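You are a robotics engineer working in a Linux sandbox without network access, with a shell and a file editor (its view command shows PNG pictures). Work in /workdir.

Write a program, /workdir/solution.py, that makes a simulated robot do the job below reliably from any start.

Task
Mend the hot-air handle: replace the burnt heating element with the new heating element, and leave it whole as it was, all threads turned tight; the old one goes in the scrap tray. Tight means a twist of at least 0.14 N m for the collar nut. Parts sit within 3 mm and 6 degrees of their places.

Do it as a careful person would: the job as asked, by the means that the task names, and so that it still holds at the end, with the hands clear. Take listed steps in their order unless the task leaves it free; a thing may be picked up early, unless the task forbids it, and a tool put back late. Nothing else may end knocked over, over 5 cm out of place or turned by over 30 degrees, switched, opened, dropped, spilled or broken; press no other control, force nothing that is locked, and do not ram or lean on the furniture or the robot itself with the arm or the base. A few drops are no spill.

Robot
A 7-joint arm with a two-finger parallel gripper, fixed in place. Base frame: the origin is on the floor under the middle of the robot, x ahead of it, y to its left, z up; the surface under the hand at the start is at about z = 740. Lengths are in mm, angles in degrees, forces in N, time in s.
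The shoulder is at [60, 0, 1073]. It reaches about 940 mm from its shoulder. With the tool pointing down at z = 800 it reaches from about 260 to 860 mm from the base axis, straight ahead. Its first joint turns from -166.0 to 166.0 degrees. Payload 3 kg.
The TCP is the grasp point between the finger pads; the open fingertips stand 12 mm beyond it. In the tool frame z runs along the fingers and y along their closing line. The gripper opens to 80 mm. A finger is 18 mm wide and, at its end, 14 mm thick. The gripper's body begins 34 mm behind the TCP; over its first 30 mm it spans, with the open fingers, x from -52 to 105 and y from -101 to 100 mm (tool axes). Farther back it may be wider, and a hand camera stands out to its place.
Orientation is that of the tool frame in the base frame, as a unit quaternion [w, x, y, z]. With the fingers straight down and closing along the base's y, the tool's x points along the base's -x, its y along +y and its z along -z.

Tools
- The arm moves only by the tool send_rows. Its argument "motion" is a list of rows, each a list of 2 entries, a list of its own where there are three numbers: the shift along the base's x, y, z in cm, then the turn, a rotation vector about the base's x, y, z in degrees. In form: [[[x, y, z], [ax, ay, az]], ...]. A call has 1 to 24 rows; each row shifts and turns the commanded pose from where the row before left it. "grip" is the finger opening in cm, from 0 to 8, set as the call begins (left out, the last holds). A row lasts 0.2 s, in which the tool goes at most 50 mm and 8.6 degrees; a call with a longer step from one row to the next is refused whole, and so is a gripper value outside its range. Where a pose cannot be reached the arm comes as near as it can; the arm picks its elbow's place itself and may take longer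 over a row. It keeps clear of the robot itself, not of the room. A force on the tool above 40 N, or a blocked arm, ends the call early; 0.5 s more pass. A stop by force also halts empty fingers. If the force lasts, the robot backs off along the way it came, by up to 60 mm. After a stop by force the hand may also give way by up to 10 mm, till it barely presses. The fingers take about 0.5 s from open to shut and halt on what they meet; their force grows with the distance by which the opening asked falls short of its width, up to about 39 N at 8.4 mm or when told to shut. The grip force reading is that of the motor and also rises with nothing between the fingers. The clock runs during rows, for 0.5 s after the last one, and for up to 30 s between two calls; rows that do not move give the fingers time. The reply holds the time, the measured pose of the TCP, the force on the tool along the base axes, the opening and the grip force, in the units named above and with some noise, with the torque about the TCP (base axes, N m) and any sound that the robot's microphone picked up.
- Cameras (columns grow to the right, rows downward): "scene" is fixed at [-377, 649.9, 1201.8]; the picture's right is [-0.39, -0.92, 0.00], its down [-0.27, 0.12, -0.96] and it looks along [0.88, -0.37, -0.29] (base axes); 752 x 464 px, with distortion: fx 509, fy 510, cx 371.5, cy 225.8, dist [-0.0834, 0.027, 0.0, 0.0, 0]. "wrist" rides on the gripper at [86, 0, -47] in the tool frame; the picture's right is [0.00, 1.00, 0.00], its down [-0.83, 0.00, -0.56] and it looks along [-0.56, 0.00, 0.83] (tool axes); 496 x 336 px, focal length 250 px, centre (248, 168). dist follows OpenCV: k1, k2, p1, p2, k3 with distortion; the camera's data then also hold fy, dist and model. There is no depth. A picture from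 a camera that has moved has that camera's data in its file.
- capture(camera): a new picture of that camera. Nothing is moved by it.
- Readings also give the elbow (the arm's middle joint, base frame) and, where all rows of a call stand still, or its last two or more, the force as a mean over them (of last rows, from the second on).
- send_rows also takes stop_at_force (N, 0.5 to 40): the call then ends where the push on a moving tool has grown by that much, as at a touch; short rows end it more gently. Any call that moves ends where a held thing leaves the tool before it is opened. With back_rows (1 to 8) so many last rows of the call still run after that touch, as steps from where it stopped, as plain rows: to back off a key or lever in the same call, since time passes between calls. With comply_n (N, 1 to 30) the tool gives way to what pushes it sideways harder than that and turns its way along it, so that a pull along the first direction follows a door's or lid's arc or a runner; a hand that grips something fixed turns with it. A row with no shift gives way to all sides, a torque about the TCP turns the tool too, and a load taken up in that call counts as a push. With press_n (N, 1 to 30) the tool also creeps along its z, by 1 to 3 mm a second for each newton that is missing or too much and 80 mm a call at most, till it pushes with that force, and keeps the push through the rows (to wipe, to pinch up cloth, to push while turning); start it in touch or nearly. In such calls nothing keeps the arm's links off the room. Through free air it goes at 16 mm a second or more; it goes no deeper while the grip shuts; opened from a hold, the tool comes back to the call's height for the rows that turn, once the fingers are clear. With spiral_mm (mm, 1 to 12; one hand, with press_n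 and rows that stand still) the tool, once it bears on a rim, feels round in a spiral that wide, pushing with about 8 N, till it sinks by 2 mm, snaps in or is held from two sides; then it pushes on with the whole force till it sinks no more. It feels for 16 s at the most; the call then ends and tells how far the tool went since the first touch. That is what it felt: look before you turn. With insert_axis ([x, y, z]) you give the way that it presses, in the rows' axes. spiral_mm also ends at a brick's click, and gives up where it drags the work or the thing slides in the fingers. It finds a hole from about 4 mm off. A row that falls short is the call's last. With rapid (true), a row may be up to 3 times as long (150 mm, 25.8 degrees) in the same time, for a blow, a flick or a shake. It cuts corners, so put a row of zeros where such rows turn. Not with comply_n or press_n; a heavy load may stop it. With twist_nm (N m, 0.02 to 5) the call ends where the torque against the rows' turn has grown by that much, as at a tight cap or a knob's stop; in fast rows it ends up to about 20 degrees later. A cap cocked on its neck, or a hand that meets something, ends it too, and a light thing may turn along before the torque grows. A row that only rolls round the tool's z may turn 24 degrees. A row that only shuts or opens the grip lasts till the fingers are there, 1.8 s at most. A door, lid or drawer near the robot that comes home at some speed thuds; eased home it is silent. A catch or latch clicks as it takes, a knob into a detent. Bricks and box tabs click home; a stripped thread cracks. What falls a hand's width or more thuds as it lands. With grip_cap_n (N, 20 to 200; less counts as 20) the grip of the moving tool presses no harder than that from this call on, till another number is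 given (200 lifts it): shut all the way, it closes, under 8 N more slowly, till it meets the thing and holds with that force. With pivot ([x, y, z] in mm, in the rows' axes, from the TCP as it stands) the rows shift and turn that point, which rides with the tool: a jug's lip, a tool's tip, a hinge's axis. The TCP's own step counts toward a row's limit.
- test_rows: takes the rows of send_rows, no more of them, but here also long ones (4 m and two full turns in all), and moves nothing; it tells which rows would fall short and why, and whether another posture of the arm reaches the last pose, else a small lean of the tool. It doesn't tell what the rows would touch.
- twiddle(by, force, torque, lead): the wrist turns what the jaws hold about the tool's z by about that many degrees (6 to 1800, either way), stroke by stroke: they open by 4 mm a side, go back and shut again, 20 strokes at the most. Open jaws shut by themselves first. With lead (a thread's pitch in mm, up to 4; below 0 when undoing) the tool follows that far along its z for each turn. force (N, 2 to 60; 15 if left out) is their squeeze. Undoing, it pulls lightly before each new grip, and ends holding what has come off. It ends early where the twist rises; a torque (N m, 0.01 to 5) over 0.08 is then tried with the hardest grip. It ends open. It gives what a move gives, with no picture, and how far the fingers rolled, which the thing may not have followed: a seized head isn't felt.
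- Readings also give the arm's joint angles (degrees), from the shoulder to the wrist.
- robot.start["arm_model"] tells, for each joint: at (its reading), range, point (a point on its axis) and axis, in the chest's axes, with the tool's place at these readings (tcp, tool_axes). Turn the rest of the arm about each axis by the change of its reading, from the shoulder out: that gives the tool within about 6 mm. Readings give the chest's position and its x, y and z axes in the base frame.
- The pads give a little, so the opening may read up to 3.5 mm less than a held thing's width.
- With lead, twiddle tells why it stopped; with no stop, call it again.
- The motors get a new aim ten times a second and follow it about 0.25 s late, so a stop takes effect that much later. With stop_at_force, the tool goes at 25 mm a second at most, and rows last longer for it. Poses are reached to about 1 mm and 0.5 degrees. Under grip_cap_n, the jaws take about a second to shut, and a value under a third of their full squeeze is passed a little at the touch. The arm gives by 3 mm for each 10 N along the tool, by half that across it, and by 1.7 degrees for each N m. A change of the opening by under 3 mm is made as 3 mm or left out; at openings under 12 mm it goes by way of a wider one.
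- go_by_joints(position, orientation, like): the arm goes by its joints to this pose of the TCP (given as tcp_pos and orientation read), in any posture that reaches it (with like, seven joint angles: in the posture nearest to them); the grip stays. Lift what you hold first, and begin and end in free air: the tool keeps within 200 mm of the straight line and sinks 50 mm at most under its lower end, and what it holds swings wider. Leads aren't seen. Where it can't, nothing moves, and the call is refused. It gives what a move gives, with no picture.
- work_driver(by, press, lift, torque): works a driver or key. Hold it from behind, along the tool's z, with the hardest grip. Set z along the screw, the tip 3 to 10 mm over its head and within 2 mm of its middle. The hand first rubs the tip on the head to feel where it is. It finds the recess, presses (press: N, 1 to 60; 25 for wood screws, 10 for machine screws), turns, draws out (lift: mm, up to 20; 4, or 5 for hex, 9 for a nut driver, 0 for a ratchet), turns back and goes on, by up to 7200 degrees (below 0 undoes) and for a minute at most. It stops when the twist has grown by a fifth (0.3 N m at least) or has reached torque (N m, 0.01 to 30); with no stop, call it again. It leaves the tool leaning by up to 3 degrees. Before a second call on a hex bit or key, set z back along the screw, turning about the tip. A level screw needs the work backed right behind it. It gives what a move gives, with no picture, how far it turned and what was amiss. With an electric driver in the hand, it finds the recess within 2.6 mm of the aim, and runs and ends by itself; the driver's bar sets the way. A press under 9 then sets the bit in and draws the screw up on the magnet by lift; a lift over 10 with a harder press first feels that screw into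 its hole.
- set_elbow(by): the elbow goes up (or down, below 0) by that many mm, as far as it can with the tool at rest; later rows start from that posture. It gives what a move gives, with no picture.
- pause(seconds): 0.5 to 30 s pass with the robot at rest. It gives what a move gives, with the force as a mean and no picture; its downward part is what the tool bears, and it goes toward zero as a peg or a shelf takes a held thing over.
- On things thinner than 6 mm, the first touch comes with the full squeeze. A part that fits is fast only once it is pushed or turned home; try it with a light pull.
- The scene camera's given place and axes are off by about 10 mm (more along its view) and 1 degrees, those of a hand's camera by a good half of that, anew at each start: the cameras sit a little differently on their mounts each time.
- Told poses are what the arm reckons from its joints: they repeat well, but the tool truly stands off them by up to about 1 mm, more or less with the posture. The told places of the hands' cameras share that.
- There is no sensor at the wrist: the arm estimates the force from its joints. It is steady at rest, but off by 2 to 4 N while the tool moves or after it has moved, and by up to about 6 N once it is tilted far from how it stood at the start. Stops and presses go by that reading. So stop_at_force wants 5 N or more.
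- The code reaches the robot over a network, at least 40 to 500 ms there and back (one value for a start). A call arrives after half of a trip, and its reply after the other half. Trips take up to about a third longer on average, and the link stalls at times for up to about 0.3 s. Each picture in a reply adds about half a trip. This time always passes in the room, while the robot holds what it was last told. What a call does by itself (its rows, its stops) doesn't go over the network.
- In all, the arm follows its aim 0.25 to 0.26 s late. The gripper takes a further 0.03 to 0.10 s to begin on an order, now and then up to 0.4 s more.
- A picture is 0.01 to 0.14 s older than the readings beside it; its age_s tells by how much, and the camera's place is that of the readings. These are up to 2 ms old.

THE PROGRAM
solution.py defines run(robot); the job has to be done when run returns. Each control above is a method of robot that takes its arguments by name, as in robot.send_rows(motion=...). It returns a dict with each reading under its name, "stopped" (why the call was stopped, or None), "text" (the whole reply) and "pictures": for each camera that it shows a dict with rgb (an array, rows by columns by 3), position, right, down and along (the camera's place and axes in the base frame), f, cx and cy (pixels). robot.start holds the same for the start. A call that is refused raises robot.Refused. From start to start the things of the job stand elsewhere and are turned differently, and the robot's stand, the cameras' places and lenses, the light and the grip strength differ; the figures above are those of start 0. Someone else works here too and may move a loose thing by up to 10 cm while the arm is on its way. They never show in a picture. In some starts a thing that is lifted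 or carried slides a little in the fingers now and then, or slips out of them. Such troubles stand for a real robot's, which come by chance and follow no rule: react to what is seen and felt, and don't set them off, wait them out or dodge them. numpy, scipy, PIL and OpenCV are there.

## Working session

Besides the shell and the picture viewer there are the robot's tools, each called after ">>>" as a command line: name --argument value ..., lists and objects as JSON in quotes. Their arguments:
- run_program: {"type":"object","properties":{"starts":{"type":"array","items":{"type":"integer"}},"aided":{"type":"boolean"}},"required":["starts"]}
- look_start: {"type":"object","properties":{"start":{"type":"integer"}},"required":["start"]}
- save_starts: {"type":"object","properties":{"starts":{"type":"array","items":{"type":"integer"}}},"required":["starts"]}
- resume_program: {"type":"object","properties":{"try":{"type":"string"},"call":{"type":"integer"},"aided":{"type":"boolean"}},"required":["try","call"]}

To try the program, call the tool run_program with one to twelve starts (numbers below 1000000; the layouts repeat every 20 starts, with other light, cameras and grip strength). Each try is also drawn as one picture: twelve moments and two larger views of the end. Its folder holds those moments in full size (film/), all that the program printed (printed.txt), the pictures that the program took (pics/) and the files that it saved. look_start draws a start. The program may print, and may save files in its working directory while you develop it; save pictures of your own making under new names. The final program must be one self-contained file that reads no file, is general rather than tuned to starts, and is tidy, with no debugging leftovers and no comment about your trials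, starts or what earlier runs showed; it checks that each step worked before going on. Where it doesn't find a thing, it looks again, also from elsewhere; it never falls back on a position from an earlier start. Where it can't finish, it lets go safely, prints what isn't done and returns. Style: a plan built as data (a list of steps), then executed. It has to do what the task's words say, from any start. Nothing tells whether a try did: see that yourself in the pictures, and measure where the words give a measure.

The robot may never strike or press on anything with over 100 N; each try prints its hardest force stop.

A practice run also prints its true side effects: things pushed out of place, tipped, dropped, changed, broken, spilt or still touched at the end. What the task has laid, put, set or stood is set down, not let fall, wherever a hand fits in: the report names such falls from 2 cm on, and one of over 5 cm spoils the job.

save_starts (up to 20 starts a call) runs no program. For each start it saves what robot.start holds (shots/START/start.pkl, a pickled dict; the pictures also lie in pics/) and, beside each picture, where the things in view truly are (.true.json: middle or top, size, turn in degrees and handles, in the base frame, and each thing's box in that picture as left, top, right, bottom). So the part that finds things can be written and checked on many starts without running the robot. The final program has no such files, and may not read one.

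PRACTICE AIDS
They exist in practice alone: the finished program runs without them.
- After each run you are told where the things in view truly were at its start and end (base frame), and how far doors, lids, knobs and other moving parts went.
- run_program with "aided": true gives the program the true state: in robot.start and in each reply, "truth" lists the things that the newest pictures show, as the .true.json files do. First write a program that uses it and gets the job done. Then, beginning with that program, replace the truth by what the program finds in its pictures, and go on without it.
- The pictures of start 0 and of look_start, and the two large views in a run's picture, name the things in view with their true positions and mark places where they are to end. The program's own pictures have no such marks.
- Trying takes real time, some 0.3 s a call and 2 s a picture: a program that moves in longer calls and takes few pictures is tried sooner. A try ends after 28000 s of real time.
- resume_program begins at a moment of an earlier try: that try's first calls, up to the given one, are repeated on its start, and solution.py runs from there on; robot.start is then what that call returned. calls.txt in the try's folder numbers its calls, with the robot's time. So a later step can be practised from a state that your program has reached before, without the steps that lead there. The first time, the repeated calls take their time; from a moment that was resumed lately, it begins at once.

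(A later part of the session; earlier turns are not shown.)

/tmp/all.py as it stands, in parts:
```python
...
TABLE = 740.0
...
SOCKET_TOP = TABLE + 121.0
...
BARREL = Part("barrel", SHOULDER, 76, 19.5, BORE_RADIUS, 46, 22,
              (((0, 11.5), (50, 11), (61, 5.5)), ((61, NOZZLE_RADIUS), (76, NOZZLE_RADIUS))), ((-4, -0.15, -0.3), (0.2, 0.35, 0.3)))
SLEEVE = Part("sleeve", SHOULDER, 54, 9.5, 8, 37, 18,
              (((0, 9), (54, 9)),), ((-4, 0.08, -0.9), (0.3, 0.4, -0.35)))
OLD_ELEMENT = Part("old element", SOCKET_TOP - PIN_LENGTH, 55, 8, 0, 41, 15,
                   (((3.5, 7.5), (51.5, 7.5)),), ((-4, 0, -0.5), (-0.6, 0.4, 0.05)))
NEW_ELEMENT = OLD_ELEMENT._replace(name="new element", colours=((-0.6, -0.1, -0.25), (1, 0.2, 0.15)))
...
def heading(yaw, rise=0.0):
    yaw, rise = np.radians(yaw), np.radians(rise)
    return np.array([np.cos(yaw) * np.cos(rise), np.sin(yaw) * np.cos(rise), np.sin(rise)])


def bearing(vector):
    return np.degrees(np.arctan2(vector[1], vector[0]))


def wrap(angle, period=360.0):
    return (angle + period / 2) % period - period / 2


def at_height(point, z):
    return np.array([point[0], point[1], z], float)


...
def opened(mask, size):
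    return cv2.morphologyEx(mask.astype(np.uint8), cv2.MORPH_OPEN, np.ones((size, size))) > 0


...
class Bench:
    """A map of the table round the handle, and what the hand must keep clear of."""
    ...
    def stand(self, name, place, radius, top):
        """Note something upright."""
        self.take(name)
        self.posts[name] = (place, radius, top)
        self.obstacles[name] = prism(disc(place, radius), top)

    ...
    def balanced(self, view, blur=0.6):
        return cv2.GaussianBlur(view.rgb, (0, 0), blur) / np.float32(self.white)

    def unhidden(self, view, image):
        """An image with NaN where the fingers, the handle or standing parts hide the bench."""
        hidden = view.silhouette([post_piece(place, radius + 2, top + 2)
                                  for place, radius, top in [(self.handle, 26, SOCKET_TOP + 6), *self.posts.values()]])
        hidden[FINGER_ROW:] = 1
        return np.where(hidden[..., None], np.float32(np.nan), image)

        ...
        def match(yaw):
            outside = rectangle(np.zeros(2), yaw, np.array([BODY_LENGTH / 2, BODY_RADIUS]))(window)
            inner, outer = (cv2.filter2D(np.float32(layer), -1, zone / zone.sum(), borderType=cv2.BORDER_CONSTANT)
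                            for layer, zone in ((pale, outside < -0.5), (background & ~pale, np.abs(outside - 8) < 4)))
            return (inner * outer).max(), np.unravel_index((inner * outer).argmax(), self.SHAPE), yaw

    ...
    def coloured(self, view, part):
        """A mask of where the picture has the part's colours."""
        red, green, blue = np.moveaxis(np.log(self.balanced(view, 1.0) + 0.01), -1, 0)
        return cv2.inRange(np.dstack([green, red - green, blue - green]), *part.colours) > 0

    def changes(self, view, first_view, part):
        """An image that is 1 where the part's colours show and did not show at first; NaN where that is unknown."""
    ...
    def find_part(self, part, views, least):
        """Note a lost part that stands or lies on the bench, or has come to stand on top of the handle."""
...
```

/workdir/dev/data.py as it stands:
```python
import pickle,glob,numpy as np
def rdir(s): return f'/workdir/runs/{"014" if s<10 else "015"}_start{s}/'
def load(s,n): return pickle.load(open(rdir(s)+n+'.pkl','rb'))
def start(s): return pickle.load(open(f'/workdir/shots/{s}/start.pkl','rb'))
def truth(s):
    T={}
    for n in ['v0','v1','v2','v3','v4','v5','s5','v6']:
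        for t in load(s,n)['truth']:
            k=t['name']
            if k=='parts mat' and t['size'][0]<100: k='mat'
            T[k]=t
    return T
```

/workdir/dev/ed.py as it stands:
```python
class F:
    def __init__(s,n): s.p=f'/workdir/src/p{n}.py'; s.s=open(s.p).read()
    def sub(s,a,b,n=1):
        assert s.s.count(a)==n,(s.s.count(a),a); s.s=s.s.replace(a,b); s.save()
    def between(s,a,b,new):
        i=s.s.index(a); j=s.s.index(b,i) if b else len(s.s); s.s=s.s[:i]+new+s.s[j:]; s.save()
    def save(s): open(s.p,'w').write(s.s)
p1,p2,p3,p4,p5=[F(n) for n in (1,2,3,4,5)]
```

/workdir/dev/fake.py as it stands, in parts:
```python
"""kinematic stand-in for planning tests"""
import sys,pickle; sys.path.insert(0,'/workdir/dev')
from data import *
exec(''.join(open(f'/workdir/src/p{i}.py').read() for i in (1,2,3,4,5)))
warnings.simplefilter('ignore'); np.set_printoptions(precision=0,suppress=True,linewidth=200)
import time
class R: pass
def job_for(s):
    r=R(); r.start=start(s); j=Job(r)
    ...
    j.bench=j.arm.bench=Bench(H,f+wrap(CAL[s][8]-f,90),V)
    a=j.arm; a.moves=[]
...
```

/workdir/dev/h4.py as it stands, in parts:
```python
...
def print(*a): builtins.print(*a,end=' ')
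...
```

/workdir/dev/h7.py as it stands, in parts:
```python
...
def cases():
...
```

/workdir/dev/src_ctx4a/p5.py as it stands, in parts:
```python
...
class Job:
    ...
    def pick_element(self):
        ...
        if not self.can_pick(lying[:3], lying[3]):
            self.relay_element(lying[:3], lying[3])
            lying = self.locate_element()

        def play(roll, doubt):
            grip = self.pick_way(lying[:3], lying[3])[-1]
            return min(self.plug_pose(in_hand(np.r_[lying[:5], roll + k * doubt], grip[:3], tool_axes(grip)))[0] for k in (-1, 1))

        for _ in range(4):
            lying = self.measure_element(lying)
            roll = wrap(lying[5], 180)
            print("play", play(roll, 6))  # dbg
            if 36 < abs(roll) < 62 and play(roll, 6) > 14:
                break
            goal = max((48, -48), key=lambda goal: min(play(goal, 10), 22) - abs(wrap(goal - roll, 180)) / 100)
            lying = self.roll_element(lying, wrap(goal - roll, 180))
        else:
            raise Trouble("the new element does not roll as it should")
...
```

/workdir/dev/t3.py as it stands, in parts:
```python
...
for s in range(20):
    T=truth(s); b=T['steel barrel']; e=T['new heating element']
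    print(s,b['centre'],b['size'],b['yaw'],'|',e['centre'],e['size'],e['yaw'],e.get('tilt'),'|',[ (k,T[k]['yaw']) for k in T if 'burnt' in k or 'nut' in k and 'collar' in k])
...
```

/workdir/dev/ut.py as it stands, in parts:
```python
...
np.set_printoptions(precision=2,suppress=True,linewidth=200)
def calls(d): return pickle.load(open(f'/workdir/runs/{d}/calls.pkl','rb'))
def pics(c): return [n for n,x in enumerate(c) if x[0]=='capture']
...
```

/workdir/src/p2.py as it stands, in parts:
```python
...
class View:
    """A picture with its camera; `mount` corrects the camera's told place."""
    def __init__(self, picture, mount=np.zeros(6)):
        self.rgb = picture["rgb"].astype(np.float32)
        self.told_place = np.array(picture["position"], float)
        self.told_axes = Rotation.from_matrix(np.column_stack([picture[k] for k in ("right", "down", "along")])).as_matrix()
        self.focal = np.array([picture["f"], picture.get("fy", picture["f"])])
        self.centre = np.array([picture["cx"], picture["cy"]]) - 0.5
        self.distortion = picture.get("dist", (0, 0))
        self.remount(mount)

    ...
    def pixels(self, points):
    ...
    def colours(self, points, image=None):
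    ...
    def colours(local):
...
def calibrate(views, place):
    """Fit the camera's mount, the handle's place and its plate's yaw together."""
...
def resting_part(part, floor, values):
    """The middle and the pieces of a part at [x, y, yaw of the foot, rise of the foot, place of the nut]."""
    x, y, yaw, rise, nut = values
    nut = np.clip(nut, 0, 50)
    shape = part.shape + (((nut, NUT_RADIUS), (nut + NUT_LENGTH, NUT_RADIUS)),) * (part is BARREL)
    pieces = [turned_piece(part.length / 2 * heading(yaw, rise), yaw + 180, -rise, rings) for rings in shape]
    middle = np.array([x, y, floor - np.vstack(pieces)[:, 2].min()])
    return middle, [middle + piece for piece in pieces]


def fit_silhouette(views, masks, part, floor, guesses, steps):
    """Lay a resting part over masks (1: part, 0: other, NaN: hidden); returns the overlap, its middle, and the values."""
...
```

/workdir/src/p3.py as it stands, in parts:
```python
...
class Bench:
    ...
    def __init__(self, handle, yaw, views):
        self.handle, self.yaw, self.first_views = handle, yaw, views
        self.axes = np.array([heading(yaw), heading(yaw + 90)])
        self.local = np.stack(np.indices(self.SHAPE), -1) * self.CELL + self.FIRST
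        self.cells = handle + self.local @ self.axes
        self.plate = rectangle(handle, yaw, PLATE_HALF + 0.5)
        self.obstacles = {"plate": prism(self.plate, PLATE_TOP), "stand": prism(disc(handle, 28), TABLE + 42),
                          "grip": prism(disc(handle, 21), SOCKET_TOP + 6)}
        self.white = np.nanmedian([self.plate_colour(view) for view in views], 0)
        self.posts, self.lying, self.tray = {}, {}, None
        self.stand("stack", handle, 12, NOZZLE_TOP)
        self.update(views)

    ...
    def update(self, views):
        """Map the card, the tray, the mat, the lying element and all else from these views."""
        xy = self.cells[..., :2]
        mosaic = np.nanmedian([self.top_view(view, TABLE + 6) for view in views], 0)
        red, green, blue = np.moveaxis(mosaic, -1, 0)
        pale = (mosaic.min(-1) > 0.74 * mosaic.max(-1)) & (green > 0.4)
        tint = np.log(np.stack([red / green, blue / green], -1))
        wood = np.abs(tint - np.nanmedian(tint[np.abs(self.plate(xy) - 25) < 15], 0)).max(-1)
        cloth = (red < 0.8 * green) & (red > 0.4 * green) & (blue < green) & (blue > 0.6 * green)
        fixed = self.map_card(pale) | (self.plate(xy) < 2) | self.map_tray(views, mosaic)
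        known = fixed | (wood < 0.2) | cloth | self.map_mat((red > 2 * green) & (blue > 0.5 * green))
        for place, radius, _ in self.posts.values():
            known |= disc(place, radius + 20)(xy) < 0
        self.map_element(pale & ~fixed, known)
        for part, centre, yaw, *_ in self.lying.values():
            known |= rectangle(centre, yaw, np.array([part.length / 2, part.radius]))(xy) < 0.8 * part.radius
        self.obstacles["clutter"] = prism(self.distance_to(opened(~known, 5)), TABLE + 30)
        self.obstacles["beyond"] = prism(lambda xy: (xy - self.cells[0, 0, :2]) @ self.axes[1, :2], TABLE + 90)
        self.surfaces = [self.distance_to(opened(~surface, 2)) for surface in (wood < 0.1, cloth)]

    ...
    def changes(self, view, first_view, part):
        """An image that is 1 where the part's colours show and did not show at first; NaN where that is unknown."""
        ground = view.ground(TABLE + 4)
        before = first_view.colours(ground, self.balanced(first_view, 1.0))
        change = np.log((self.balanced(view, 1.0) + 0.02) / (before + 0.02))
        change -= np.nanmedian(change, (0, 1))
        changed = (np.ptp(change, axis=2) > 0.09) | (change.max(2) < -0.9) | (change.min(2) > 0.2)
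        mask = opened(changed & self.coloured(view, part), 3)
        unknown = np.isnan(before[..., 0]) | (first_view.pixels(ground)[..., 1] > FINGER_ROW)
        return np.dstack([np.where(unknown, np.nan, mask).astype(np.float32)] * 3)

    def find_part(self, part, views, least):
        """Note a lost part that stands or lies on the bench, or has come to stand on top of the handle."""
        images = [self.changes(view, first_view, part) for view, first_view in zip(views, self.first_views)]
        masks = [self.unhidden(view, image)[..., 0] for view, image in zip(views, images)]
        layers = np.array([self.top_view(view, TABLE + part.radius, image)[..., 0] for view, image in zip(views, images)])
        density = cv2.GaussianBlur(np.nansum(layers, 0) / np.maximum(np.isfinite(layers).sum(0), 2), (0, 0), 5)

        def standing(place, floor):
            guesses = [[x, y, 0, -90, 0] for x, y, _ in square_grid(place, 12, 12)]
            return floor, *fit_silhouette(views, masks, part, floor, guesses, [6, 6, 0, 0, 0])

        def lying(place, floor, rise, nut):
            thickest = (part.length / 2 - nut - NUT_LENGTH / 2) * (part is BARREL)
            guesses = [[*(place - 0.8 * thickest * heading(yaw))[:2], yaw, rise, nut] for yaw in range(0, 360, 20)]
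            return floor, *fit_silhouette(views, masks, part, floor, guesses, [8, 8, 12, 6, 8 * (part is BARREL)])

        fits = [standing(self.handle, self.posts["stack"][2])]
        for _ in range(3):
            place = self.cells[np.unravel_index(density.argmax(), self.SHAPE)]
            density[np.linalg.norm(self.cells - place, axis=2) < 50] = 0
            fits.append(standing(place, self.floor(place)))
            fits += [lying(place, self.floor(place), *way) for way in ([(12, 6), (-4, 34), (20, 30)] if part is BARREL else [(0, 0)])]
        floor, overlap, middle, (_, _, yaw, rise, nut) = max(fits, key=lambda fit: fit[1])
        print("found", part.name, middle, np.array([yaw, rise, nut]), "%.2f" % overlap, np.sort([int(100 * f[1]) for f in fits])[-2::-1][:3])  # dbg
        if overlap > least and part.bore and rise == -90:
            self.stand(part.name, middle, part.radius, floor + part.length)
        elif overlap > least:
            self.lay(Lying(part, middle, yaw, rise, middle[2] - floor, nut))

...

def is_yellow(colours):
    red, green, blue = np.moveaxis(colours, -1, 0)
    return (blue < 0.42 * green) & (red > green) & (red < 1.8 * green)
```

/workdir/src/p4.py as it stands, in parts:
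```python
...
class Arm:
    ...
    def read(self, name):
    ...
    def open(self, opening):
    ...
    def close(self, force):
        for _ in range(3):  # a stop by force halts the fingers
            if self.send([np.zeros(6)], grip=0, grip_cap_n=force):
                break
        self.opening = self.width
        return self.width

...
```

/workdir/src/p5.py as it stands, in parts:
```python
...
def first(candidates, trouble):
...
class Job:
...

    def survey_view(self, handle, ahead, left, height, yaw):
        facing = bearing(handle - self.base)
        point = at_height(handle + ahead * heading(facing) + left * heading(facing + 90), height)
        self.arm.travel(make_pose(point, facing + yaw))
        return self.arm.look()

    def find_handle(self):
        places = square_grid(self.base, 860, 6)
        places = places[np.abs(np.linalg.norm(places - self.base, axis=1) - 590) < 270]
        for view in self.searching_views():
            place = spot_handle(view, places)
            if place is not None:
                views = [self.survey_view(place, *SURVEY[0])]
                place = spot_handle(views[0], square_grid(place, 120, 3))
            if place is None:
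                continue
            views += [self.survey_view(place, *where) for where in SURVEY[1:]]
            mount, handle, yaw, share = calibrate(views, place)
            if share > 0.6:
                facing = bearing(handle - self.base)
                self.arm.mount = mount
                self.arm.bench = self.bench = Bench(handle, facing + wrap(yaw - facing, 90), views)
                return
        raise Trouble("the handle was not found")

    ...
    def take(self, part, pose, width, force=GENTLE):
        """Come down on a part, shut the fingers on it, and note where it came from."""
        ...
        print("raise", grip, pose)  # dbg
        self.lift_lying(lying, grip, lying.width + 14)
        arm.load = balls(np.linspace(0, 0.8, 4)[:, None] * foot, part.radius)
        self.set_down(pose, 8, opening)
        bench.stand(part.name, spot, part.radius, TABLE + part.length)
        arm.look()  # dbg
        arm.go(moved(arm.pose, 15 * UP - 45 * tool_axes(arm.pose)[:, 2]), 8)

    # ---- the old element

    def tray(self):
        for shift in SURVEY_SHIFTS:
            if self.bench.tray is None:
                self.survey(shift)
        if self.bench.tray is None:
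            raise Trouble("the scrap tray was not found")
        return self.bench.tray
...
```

View /workdir/dev/m1.png

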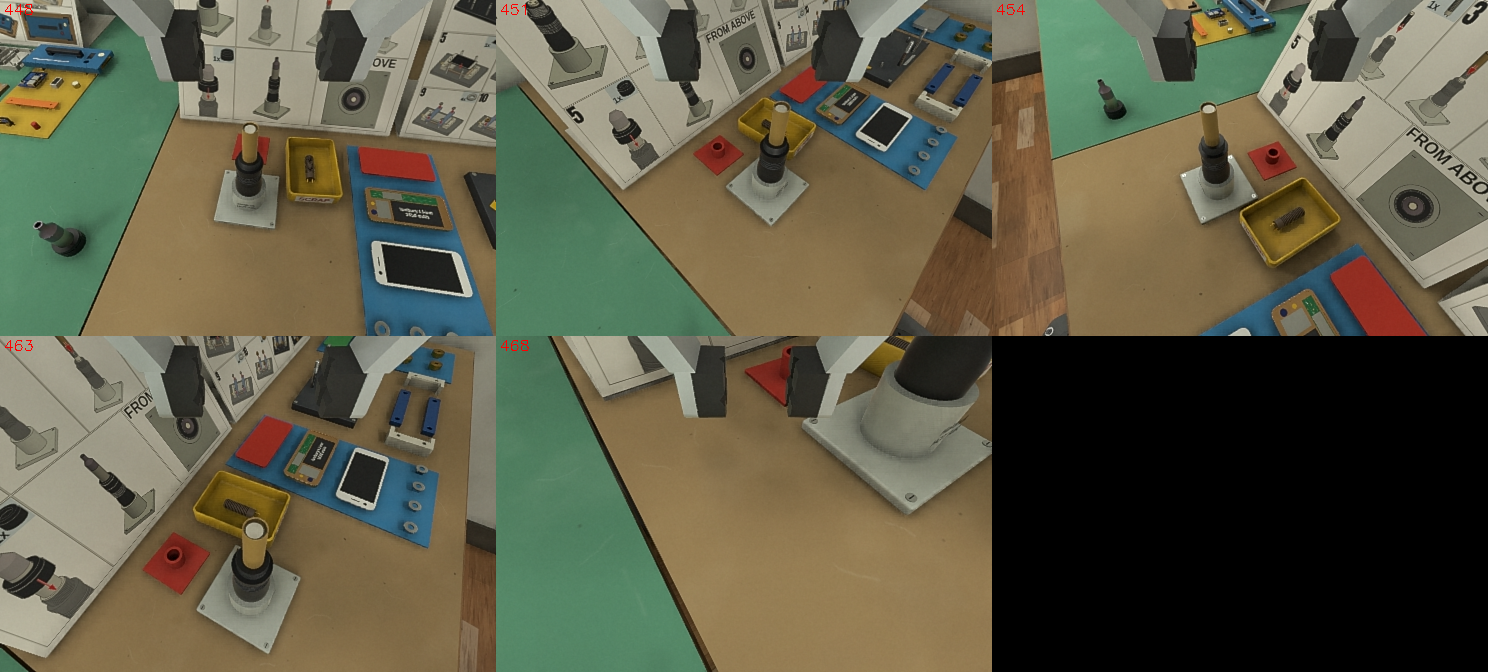

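View /workdir/dev/m0.png

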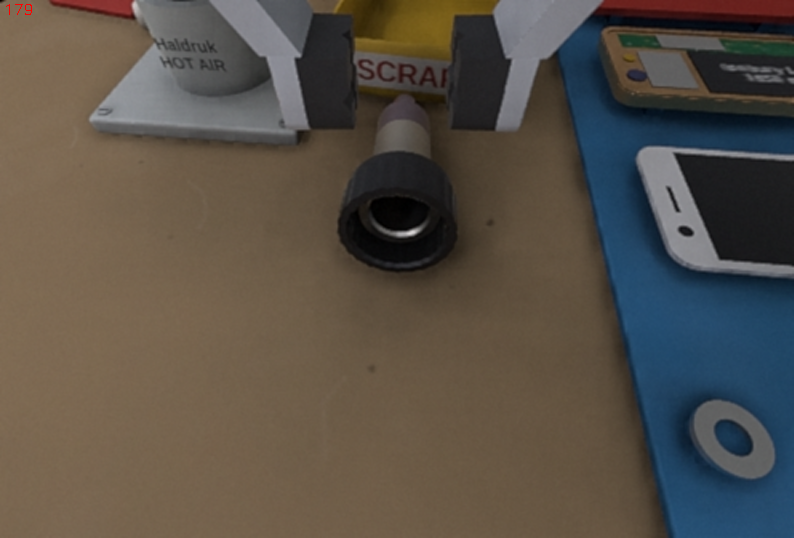

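```bash
cd /workdir; f=runs/036_start48/log.txt; n=$(grep -n "new element has slipped" $f | tail -1 | cut -d: -f1); sed -n "$((n-9)),$((n))p" $f | cut -c1-210 | sed -E 's/<carry_out//; s/_s<//'; grep -B7 "out of the arm" $f | cut -c1-200| sed -E 's/<carry_out//; s/_s<//'; cat dev/dd.py dev/h4.py
```

```text
400 t654.0 open<hover<lift_lying<relay<ready_element {'grip': np.float64(2.7)} p[370.1, 53.8, 806.6] F[-1.8, 0.7, -1.4] Tz0.11 w27.0 q[  3   4   7 162 -26  26 -21]  
401 t655.1 look<lift_lying<relay<ready_element<fit_new_element {'seconds': 0.5} p[370.0, 53.7, 806.6] F[-2.0, 0.6, -1.4] Tz0.11 w27.0 q[  3   4   7 162 -26  26 -21]  
402 PIC look<lift_lying<relay<ready_element<fit_new_element [('steel barrel', [332.0, 400.0, 778.0], -85.0, 0), ('new heating ', [371.0, 54.0, 748.0], -33.0, 90), ('collar nut', [332.0, 400.0, 749.0],
403 t658.2 slide<descend<take<_t<lift_lying {'stop_at_force': 10} p[370.2, 54.0, 756.3] F[-1.6, -0.8, -0.6] Tz0.12 w27.0 q[  5  16   1 159 -39  18 -10]  
404 t659.6 close<grip<take<_t<lift_lying {'grip': 0, 'grip_cap_n': 20} p[370.2, 53.9, 756.3] F[-1.6, -0.8, -0.7] Tz0.13 w14.1 q[  5  16   1 159 -39  18 -10]  
405 t660.8 look<lift_lying<relay<ready_element<fit_new_element {'seconds': 0.5} p[370.2, 53.9, 756.3] F[-1.6, -0.9, -0.8] Tz0.14 w14.1 q[  5  16   1 159 -39  18 -10]  
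406 PIC look<lift_lying<relay<ready_element<fit_new_element [('steel barrel', [332.0, 400.0, 778.0], -85.0, 0), ('new heating ', [371.0, 54.0, 748.0], -33.0, 90), ('collar nut', [332.0, 400.0, 749.0],
407 t662.8 slide<go<rise<lift_lying<relay {} p[369.8, 53.7, 797.1] F[0.7, 1.8, -0.5] Tz-0.08 w0.0 q[  3   6   6 162 -29  24 -19] stopped in row 6: the held thing left the tool; the commanded pose is now the 
408 t663.8 open<heed<_s<slide<go {'grip': 3.41} p[369.9, 53.6, 797.1] F[0.7, 1.9, -0.7] Tz-0.07 w33.9 q[  3   6   6 162 -29  24 -19]  
## Trouble: the new element has slipped out of the fingers.
462 PIC look<look_at<locate_element<ready_element<fit_new_element [('mica sleeve', [493.0, 400.0, 767.0], -97.0, 0), ('steel barrel', [332.0, 400.0, 778.0], -85.0, 0), ('new heating ', [435.
463 t748.9 slide<go<travel<look_at<locate_element {} p[447.2, 270.6, 894.2] F[-0.3, 0.0, -1.0] Tz-0.06 w24.0 q[ 27   4   7 142   0  32  65]  
464 t752.4 slide<go<travel<look_at<locate_element {} p[441.0, 296.5, 894.3] F[-0.6, -0.4, -1.3] Tz0.02 w24.0 q[ 22   6  14 140  -2  33 -20]  
465 t753.8 slide<go<travel<look_at<locate_element {} p[440.4, 296.5, 804.0] F[-0.2, -1.4, -1.3] Tz0.19 w24.0 q[ 25  20  11 139 -10  20 -14]  
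466 t755.0 look<look_at<locate_element<ready_element<fit_new_element {'seconds': 0.5} p[440.5, 296.5, 804.2] F[-0.2, -1.4, -1.1] Tz0.18 w24.0 q[ 25  20  11 139 -10  20 -14]  
467 PIC look<look_at<locate_element<ready_element<fit_new_element [('mica sleeve', [493.0, 400.0, 767.0], -97.0, 0), ('steel barrel', [332.0, 400.0, 778.0], -85.0, 0), ('new heating ', [435.
## lying [432.1 281.1 747.6 -22.9   0.3  25. ] 2.58 1.0 0.43
## Trouble: a place is out of the arm's reach.
from ut import *
import copy
def sets(d):
    c=calls(d); P=[n for n in pics(c)]; out=[P[:6]]
    for i,n in enumerate(P):
        if 'scene' in c[n][2]['pictures'] and i>6: out.append(P[i-6:i])
    return c,out
def warp(old,new):
    g=np.stack(np.meshgrid(np.arange(496),np.arange(336)),-1); r=np.concatenate([(g-new.centre)/new.focal,np.ones((336,496,1))],-1)@new.axes.T
    t=np.clip((TABLE+4-new.place[2])/np.minimum(r[...,2:],-1e-3),0,2000); v=copy.copy(new); v.rgb=np.nan_to_num(old.colours(new.place+t*r),nan=100); return v
def tru(c,S):
    T={}
    for n in S:
        for t in c[n][2]['truth']: T[t['name']]=t
    return T
def build():
    D=[]
    for s in (25,26,28,29,30,31,32,33,34,35):
        c,S=sets(f'026_start{s}'); m,H,yaw,sh=calib(c); f=bearing(H-[60,0,0]); V0=[vw(c,n,m) for n in S[0]]
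        for k in range(1,len(S)):
            V=[vw(c,n,m) for n in S[k]]; D.append(dict(s=s,k=k,H=H,yaw=f+wrap(yaw-f,90),V=V,V0=V0,W=[warp(a,b) for a,b in zip(V0,V)],T=tru(c,S[k])))
    return D
if __name__=='__main__':
    D=build(); pickle.dump([{k:([x.__dict__ for x in v] if k in('V','V0','W') else v) for k,v in d.items()} for d in D],open('/tmp/drops.pkl','wb'))
    for d in D:
        b=Bench(d['H'],d['yaw']); o=[]
        def col(p):
            x=np.nanmedian([v.colours(np.array([p],float),cv2.GaussianBlur(v.rgb,(0,0),1))[0]/b.white(v) for v in d['V']],0); return f"{x[1]:.2f} {np.log(x[0]/x[1]):.2f} {np.log(x[2]/x[1]):.2f}"
        o.append('wood '+col(d['H']+np.array([-80,-80])@b.axes*1.0+0*UP))
        for n in ('mica sleeve','steel barrel','collar nut','burnt heating element','scrap'):
            t=d['T'].get(n); p=t and (t.get('centre') or t.get('top'))
            if t and p[2]<800 and (d['k']==3 or n!='scrap'): o.append(f"{n[:5]}({t.get('tilt')}) "+col(p))
        if d['k']==3 or d['k']==2 and d['s'] in (25,28,33,34): print(d['s'],*o,sep=' | ')
from ut import *
def V(x): v=View.__new__(View); v.__dict__=x; return v
D=[{k:([V(x) for x in v] if k in('V','V0','W') else v) for k,v in d.items()} for d in pickle.load(open('/tmp/drops.pkl','rb'))]
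import builtins
def print(*a): builtins.print(*a,end=' ')
import fake; fake.print=print
np.set_printoptions(precision=0,suppress=True)
if __name__=='__main__':
  for d in D:
    if len(sys.argv)>1 and str(d['k']) not in sys.argv[1]: continue
    if d['k']==1 or len(sys.argv)>1: b=Bench(d['H'],d['yaw'],d['V0'])
    part,name={1:(BARREL,'steel barrel'),2:(SLEEVE,'mica sleeve'),3:(OLD_ELEMENT,'burnt heating element')}[d['k']]
    b.stand('stack',d['H'],12,{1:912,2:909,3:861}[d['k']]); t=d['T'].get(name); nut=d['T'].get('collar nut'); t0=time.time()
    print(d['s']); b.find_part(part,d['V']); f=b.lying.get(part.name)
    builtins.print('| true',t and (np.int32(t['centre']),t['yaw']+90,t.get('tilt')), '',round(time.time()-t0,1))
```

```bash
cd /workdir/dev; cat ut.py | head -40; cat > j1.py <<'EOF'
# collects find_part cases from the logs
from ut import *
import re,glob
NAMES={'barrel':'steel barrel','sleeve':'mica sleeve','old element':'burnt heating element','new element':'new heating element'}
D=[]
for f in sorted(glob.glob('/workdir/runs/0[2-9]*/log.txt')):
    d=f.split('/')[-2]
    if d<'028' or not os.path.exists(f.replace('log.txt','calls.pkl')): continue
    L=open(f).read().split('\n'); P=[]; cases=[]; first=[]
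    for l in L:
        if ' PIC ' in l and 'survey_view' in l:
            P.append(int(l.split()[0]))
            if 'find_handle' in l: first.append(P[-1])
        m=re.match(r'## found (barrel|sleeve|old element|new element)',l)
        if m: cases.append((m.group(1),P[-6:]))
    if not cases: continue
    c=calls(d); V0=[View(c[n][2]['pictures']['wrist']) for n in first[-6:]]
    h=[t['centre'] for t in c[first[-1]][2]['truth'] if t['name']=='collar nut'][0]
    m,H,yaw,sh=calibrate(V0,at_height(h,TABLE)); fa=bearing(H-[60,0,0]); last=None
    for name,S in cases:
        T={}
        for n in range(S[0],S[-1]+1):
            if c[n][0]=='capture':
                for t in c[n][2]['truth']: T[t['name']]=t
        key=(name,tuple(np.int32(T[NAMES[name]]['centre'])//8) if NAMES[name] in T else None)
        shift=np.linalg.norm(np.array(c[S[1]][2]['pictures']['wrist']['position'])-c[first[-5]][2]['pictures']['wrist']['position'])>40
        if (key,shift)==last: continue
        last=(key,shift)
        D.append(dict(d=d,name=name,H=H,yaw=fa+wrap(yaw-fa,90),m=m,V0=[c[n][2]['pictures']['wrist'] for n in first[-6:]],V=[c[n][2]['pictures']['wrist'] for n in S],T=T,shift=shift))
pickle.dump(D,open('/tmp/cases.pkl','wb')); print(len(D))
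EOF
sed -i '1a import os' j1.py; python j1.py 2>&1 | tail -3
```

```text
from fake import *
from vis import sheet
np.set_printoptions(precision=2,suppress=True,linewidth=200)
def calls(d): return pickle.load(open(f'/workdir/runs/{d}/calls.pkl','rb'))
def pics(c): return [n for n,x in enumerate(c) if x[0]=='capture']
def calib(c):
    P=pics(c)[:6]; V=[View(c[n][2]['pictures']['wrist']) for n in P]
    pl=spot_handle(V[0],square_grid(at_height(c[P[3]-1][2]['tcp_pos'],TABLE),60,3)); return calibrate(V,pl)
def vw(c,n,m): return View(c[n][2]['pictures']['wrist'],m)
def draw(v,outl,reach=2,k=5,pad=8):
    im=cv2.resize(v.rgb.astype(np.uint8)[:,:,::-1],None,fx=k,fy=k,interpolation=cv2.INTER_CUBIC); al=[]
    for o in outl:
        px,n,w=v.edges(o,reach)
        for p,q,ww in zip(v.pixels(o.points),px,w):
            if np.abs(p).max()<2000: cv2.circle(im,tuple(np.int32((p+.5)*k)),2,(0,0,255),-1); al.append(p*k)
            if ww>0: cv2.circle(im,tuple(np.int32((q+.5)*k)),1,(255,0,0),-1)
    lo=np.maximum(np.min(al,0)-pad*k,0).astype(int); hi=(np.max(al,0)+pad*k).astype(int); return im[lo[1]:hi[1],lo[0]:hi[0]]
52
```

```bash
cd /workdir/dev; head -12 fake.py; cat > j2.py <<'EOF'
from ut import *
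import fake,builtins,time
from multiprocessing import Pool
fake.print=lambda *a: None
np.set_printoptions(precision=0,suppress=True)
NAMES={'barrel':'steel barrel','sleeve':'mica sleeve','old element':'burnt heating element','new element':'new heating element'}
PARTS={p.name:p for p in (BARREL,SLEEVE,OLD_ELEMENT,NEW_ELEMENT)}
D=pickle.load(open('/tmp/cases.pkl','rb'))
def setup(d):
    b=Bench(d['H'],d['yaw'],[View(p,d['m']) for p in d['V0']]); top=SOCKET_TOP
    for n,p in PARTS.items():
        t=d['T'].get(NAMES[n])
        if t is None or n==d['name']: continue
        if t['centre'][2]>850: top=max(top,p.seat+p.length)
        elif p.bore and t['tilt'] in (0,1,179,180): b.stand(n,np.array(t['centre']),p.radius,TABLE+p.length)
    b.stand('stack',d['H'],12,top); b.take(d['name']); return b,[View(p,d['m']) for p in d['V']]
def one(i):
    cv2.setNumThreads(1); d=D[i]; b,V=setup(d); part=PARTS[d['name']]; out=[]
    fake.print=lambda *a: out.append(a)
    b.find_part(part,V,0.55 if d['shift'] else 0.35); t=d['T'].get(NAMES[d['name']]); nut=d['T'].get('collar nut')
    _,_,mid,(yaw,rise,nutp),ov,rest=out[-1]; ok=part.name in b.obstacles
    if t is None: return i,('FALSE' if ok else 'ok'),f"{d['d']} {d['name']} absent {ov}"
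    err=np.linalg.norm(mid-t['centre']); standing=t['tilt']<5 or t['tilt']>175; msg=''
    good=ok and err<9 and standing==(rise==-90)
    if part is BARREL and not standing and nut:
        off=np.array(nut['centre'])-t['centre']; tn=38-9.5-off@heading(yaw,rise); msg=f'nut {nutp:.0f}/{tn:.0f} rise {rise:.0f}/{t["tilt"]-90} yaw {yaw:.0f}/{t["yaw"]+90}'
        good=good and abs(wrap(yaw-t['yaw']-90))<25
    if not ok and t['centre'][2]>850: good=True
    return i,('ok' if good else 'BAD' if ok else 'MISSED'),f"{d['d']} {d['name']} {int(d['shift'])} {ov} err {err:.0f} true {np.int32(t['centre'])} {t['tilt']} {msg}"
if __name__=='__main__':
    ids=[int(a) for a in sys.argv[1:] if a.isdigit()] or range(len(D)); t0=time.time()
    R=Pool(2).map(one,ids,1)
    for i,s,m in R:
        if s!='ok' or '-v' in sys.argv: print(i,s,m)
    print(sum(s=='ok' for _,s,_ in R),len(R),round(time.time()-t0))
EOF
OMP_NUM_THREADS=1 OPENBLAS_NUM_THREADS=1 python j2.py 2>&1 | tail -30
```

```text
"""kinematic stand-in for planning tests"""
import sys,pickle; sys.path.insert(0,'/workdir/dev')
from data import *
exec(''.join(open(f'/workdir/src/p{i}.py').read() for i in (1,2,3,4,5)))
warnings.simplefilter('ignore'); np.set_printoptions(precision=0,suppress=True,linewidth=200)
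import time
class R: pass
def job_for(s):
    r=R(); r.start=start(s); j=Job(r)
    V=[View(load(s,'v%d'%i)['pic'],CAL[s][:6]) for i in range(6)]; H=at_height(CAL[s][6:8],TABLE); f=bearing(H-j.base)
    j.bench=j.arm.bench=Bench(H,f+wrap(CAL[s][8]-f,90),V)
    a=j.arm; a.moves=[]
0 BAD 028_start4 barrel 0 0.84 err 15 true [240 557 753] 98 nut 50/65 rise -0/8 yaw 185/-28.0
13 BAD 028_start8 barrel 0 0.69 err 3 true [461 294 755] 103 nut 14/14 rise 12/13 yaw 282/116.0
14 BAD 028_start8 barrel 0 0.74 err 2 true [387 418 757] 85 nut 16/31 rise 3/-5 yaw 145/-40.0
20 MISSED 029_start19 new element 0 0.07 err 133 true [329 741 747] 90 
21 MISSED 029_start19 new element 1 0.46 err 525 true [329 741 747] 90 
25 MISSED 030_start51 new element 0 0.08 err 325 true [336 658 747] 90 
30 FALSE 036_start46 barrel absent 0.61
31 FALSE 036_start46 barrel absent 0.56
32 BAD 036_start46 barrel 1 0.62 err 227 true [420 319 778] 0 
33 BAD 036_start47 barrel 0 0.85 err 15 true [621 124 753] 97 nut 55/67 rise -7/7 yaw 5/1.0
34 BAD 036_start47 barrel 1 0.87 err 15 true [621 124 753] 97 nut 61/67 rise -7/7 yaw 4/1.0
35 BAD 036_start47 barrel 0 0.84 err 15 true [621 124 753] 97 nut 58/67 rise -8/7 yaw 4/1.0
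36 BAD 036_start47 barrel 1 0.86 err 14 true [621 124 753] 97 nut 71/67 rise -8/7 yaw 4/1.0
37 BAD 036_start47 barrel 0 0.84 err 15 true [620 124 753] 98 nut 52/67 rise -6/8 yaw 5/1.0
38 52 51
```

```bash
cd /workdir/dev; cat > e_.py <<'EOF'
from ed import *
p2.sub("nut = np.clip(nut, 0, 50)","nut = np.clip(nut, -12, 50)")
p3.sub("[(12, 6), (-4, 34), (20, 30)]","[(8, -9), (12, 8), (-4, 34), (20, 30)]")
p3.sub('''        tint = np.log(np.stack([red / green, blue / green], -1))
        wood = np.abs(tint - np.nanmedian(tint[np.abs(self.plate(xy) - 25) < 15], 0)).max(-1)
''','''        self.table_tint = np.nanmedian(tint(mosaic[np.abs(self.plate(xy) - 25) < 15]), 0)
        wood = np.abs(tint(mosaic) - self.table_tint).max(-1)
''')
p3.sub('''        mask = opened(changed & self.coloured(view, part), 3)
''','''        bare = np.abs(tint(self.balanced(view, 1.0)) - self.table_tint).max(-1) < 0.06
        mask = opened(changed & ~bare & self.coloured(view, part), 3)
''')
p3.sub('''def is_yellow(colours):''','''def tint(colours):
    """The logarithms of R/G and B/G."""
    return np.log(colours[..., ::2] / colours[..., 1:2])


def is_yellow(colours):''')
p3.sub("        for _ in range(3):\n            place = self.cells","        for _ in range(4):\n            place = self.cells")
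p3.sub("self.posts, self.lying, self.tray = {}, {}, None","self.posts, self.lying, self.surfaces = {}, {}, []\n        self.tray = self.table_tint = None")
EOF
python e_.py; sed -i 's/good=good and abs(wrap(yaw-t\[.yaw.\]-90))<25/good=good and abs(nutp-tn)<12/' j2.py; OMP_NUM_THREADS=1 OPENBLAS_NUM_THREADS=1 python j2.py -v 2>&1 | cut -c1-105 | sed 's/_start/_/; s/ true / /'
```

```text
0 ok 028_4 barrel 0 0.83 err 6 [240 557 753] 98 nut -4/-8 rise 2/8 yaw 5/-28.0
1 ok 028_5 barrel 0 0.83 err 3 [239 420 755] 104 nut 13/15 rise 18/14 yaw 21/15.0
2 ok 028_5 barrel 1 0.84 err 4 [244 430 755] 105 nut 10/14 rise 10/15 yaw 28/12.0
3 ok 028_5 barrel 1 0.83 err 2 [246 438 756] 106 nut 14/14 rise 10/16 yaw 35/15.0
4 ok 028_5 barrel 0 0.84 err 3 [245 437 755] 104 nut 12/14 rise 13/14 yaw 36/18.0
5 ok 028_5 barrel 1 0.86 err 3 [256 444 755] 105 nut 14/15 rise 14/15 yaw 39/20.0
6 ok 028_6 sleeve absent 0.06
7 ok 028_6 sleeve absent 0.22
8 ok 028_6 sleeve absent 0.13
9 ok 028_6 sleeve absent 0.20
10 ok 028_7 new element 0 0.84 err 4 [597 317 748] 90 
11 ok 028_7 sleeve 0 0.29 err 168 [682 220 885] 0 
12 ok 028_7 barrel 0 0.74 err 0 [563 148 778] 0 
13 ok 028_8 barrel 0 0.74 err 2 [461 294 755] 103 nut 14/14 rise 15/13 yaw 281/116.0
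14 BAD 028_8 barrel 0 0.74 err 2 [387 418 757] 85 nut 16/31 rise 3/-5 yaw 145/-40.0
15 ok 028_9 barrel 0 0.85 err 2 [215 497 754] 100 nut 3/0 rise 10/10 yaw 39/50.0
16 ok 028_9 barrel 0 0.84 err 3 [159 553 756] 108 nut 21/20 rise 17/18 yaw 19/39.0
17 ok 028_9 new element 0 0.91 err 3 [244 483 748] 90 
18 ok 028_9 new element 0 0.91 err 3 [245 414 748] 90 
19 ok 029_14 sleeve 0 0.79 err 2 [196 635 749] 90 
20 MISSED 029_19 new element 0 0.08 err 493 [329 741 747] 90 
21 MISSED 029_19 new element 1 0.46 err 524 [329 741 747] 90 
22 ok 030_43 barrel 0 0.76 err 2 [158 468 778] 0 
23 ok 030_44 new element 0 0.83 err 3 [160 651 748] 90 
24 ok 030_51 sleeve 0 0.73 err 1 [159 501 767] 0 
25 MISSED 030_51 new element 0 0.08 err 325 [336 658 747] 90 
26 ok 030_53 sleeve 0 0.80 err 0 [262 574 767] 0 
27 ok 036_46 new element 0 0.87 err 4 [537 187 748] 90 
28 ok 036_46 sleeve 0 0.46 err 6 [485 342 749] 90 
29 ok 036_46 sleeve 0 0.80 err 2 [499 202 749] 90 
30 FALSE 036_46 barrel absent 0.42
31 ok 036_46 barrel absent 0.51
32 BAD 036_46 barrel 1 0.56 err 483 [420 319 778] 0 
33 BAD 036_47 barrel 0 0.84 err 15 [621 124 753] 97 nut 50/67 rise -8/7 yaw 5/1.0
34 BAD 036_47 barrel 1 0.85 err 16 [621 124 753] 97 nut 76/67 rise -7/7 yaw 4/1.0
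35 BAD 036_47 barrel 0 0.83 err 15 [621 124 753] 97 nut 50/67 rise -9/7 yaw 4/1.0
36 BAD 036_47 barrel 1 0.84 err 14 [621 124 753] 97 nut 56/67 rise -8/7 yaw 4/1.0
37 BAD 036_47 barrel 0 0.85 err 15 [620 124 753] 98 nut 50/67 rise -9/8 yaw 5/1.0
38 ok 036_48 barrel 0 0.70 err 1 [411 303 778] 0 
39 ok 036_48 sleeve 0 0.17 err 318 [482 169 885] 0 
40 MISSED 036_48 old element 0 0.28 err 4 [587  69 752] 90 
41 ok 036_48 new element 0 0.83 err 6 [371  54 748] 90 
42 ok 036_48 new element 0 0.82 err 4 [379  54 748] 90 
43 ok 036_49 barrel 0 0.38 err 3 [327 567 896] 0 
44 ok 036_49 sleeve 0 0.72 err 2 [149 616 767] 0 
45 MISSED 036_49 old element 0 0.19 err 10 [443 510 752] 90 
46 ok 036_52 barrel 0 0.81 err 3 [385 353 755] 100 nut 11/9 rise 7/10 yaw 168/169.0
47 ok 036_52 barrel 0 0.78 err 2 [157 485 756] 108 nut 12/15 rise 15/18 yaw 257/261.0
48 ok 036_52 sleeve 0 0.85 err 3 [168 582 749] 90 
49 ok 036_54 sleeve 0 0.60 err 1 [142 591 749] 90 
50 ok 036_54 sleeve 0 0.68 err 2 [146 510 749] 90 
51 ok 036_54 new element 0 0.82 err 5 [212 539 748] 90 
39 52 63
```

```bash
cd /workdir/dev; cat > j3.py <<'EOF'
from j2 import *
rows=[]
for i in map(int,sys.argv[1:]):
    d=D[i]; b,V=setup(d); part=PARTS[d['name']]; t=d['T'].get(NAMES[d['name']]) or {'centre':[420,319,778]}
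    row=[];row2=[]
    for v,f in zip(V,b.first_views):
        m=b.unhidden(v,b.changes(v,f,part))[...,0]; im=v.rgb.astype(np.uint8)[...,::-1].copy(); im2=im.copy()
        im2[m>0]=(0,0,255); im2[np.isnan(m)]//=3
        p=v.pixels(np.array(t['centre'],float)); 
        for r,x in ((row,im),(row2,im2)): r.append(cv2.resize(cv2.getRectSubPix(x,(100,80),tuple(np.clip(p,-200,700).astype(float)))[::-1,::-1],None,fx=2.4,fy=2.4,interpolation=cv2.INTER_CUBIC))
    rows+=[np.hstack(row),np.hstack(row2)]
cv2.imwrite('m0.png',np.vstack(rows))
EOF
python j3.py 30 33
```

```text
(no output)
```

View /workdir/dev/m0.png

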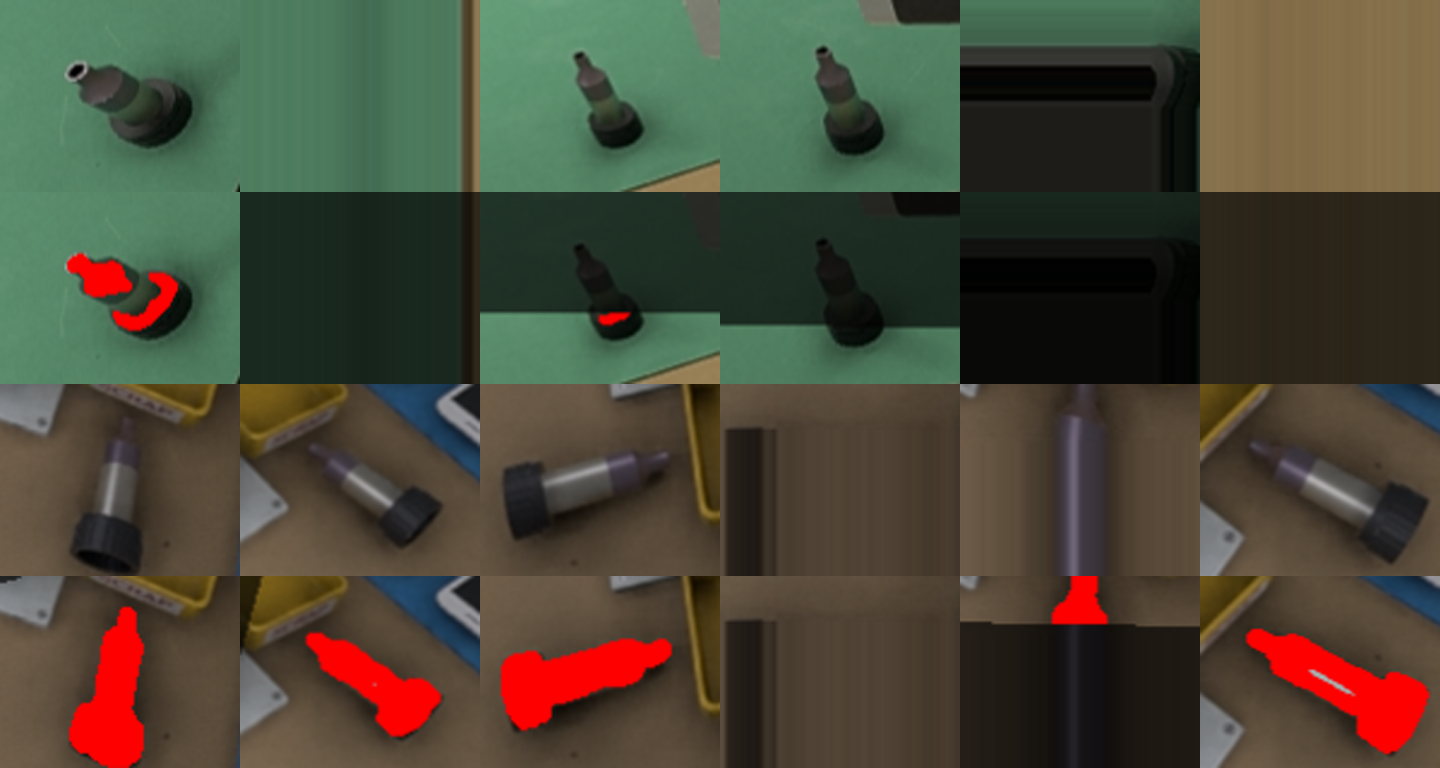

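```bash
cd /workdir/dev; cat > j4.py <<'EOF'
from j2 import *
np.set_printoptions(precision=1)
d=D[33]; b,V=setup(d); part=BARREL
masks=[b.unhidden(v,b.changes(v,f,part))[...,0] for v,f in zip(V,b.first_views)]
for g in ([621,124,181,7,-9.5],[615,124,181,7,-9.5],[606,124,5,-8,50]):
    builtins.print(fit_silhouette(V,masks,part,TABLE,[g],[8,8,12,6,8]), fit_silhouette(V,masks,part,TABLE,[g],[.01,.01,.01,.01,.01])[0])
rows=[]
for g in ([621,124,181,7,-9.5],[606,124,5,-8,50]):
    row=[]
    for v in V[:3]:
        im=cv2.resize(v.rgb.astype(np.uint8)[...,::-1],None,fx=4,fy=4,interpolation=cv2.INTER_CUBIC)
        for pc in resting_part(part,TABLE,g)[1]: cv2.polylines(im,[cv2.convexHull(np.int32((v.pixels(pc)+.5)*4))],True,(0,255,0))
        row.append(cv2.getRectSubPix(im,(400,360),tuple(v.pixels(np.array([612,124,753.]))*4))[::-1,::-1])
    rows.append(np.hstack(row))
cv2.imwrite('m0.png',np.vstack(rows))
EOF
python j4.py
```

```text
(np.float64(0.8869363225249182), array([623.1, 125.4, 755. ]), array([623.1, 125.4, 184.8,   6.9, -11.4])) 0.7779054707138839
(np.float64(0.8892551606272826), array([623.8, 125.6, 754.7]), array([623.8, 125.6, 185.1,   7.3, -13.3])) 0.6449720794498256
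(np.float64(0.7734824234569259), array([606.2, 124. , 757.1]), array([606.2, 124. ,   5.3,  -7.4,  51.4])) 0.7733501680563569
```

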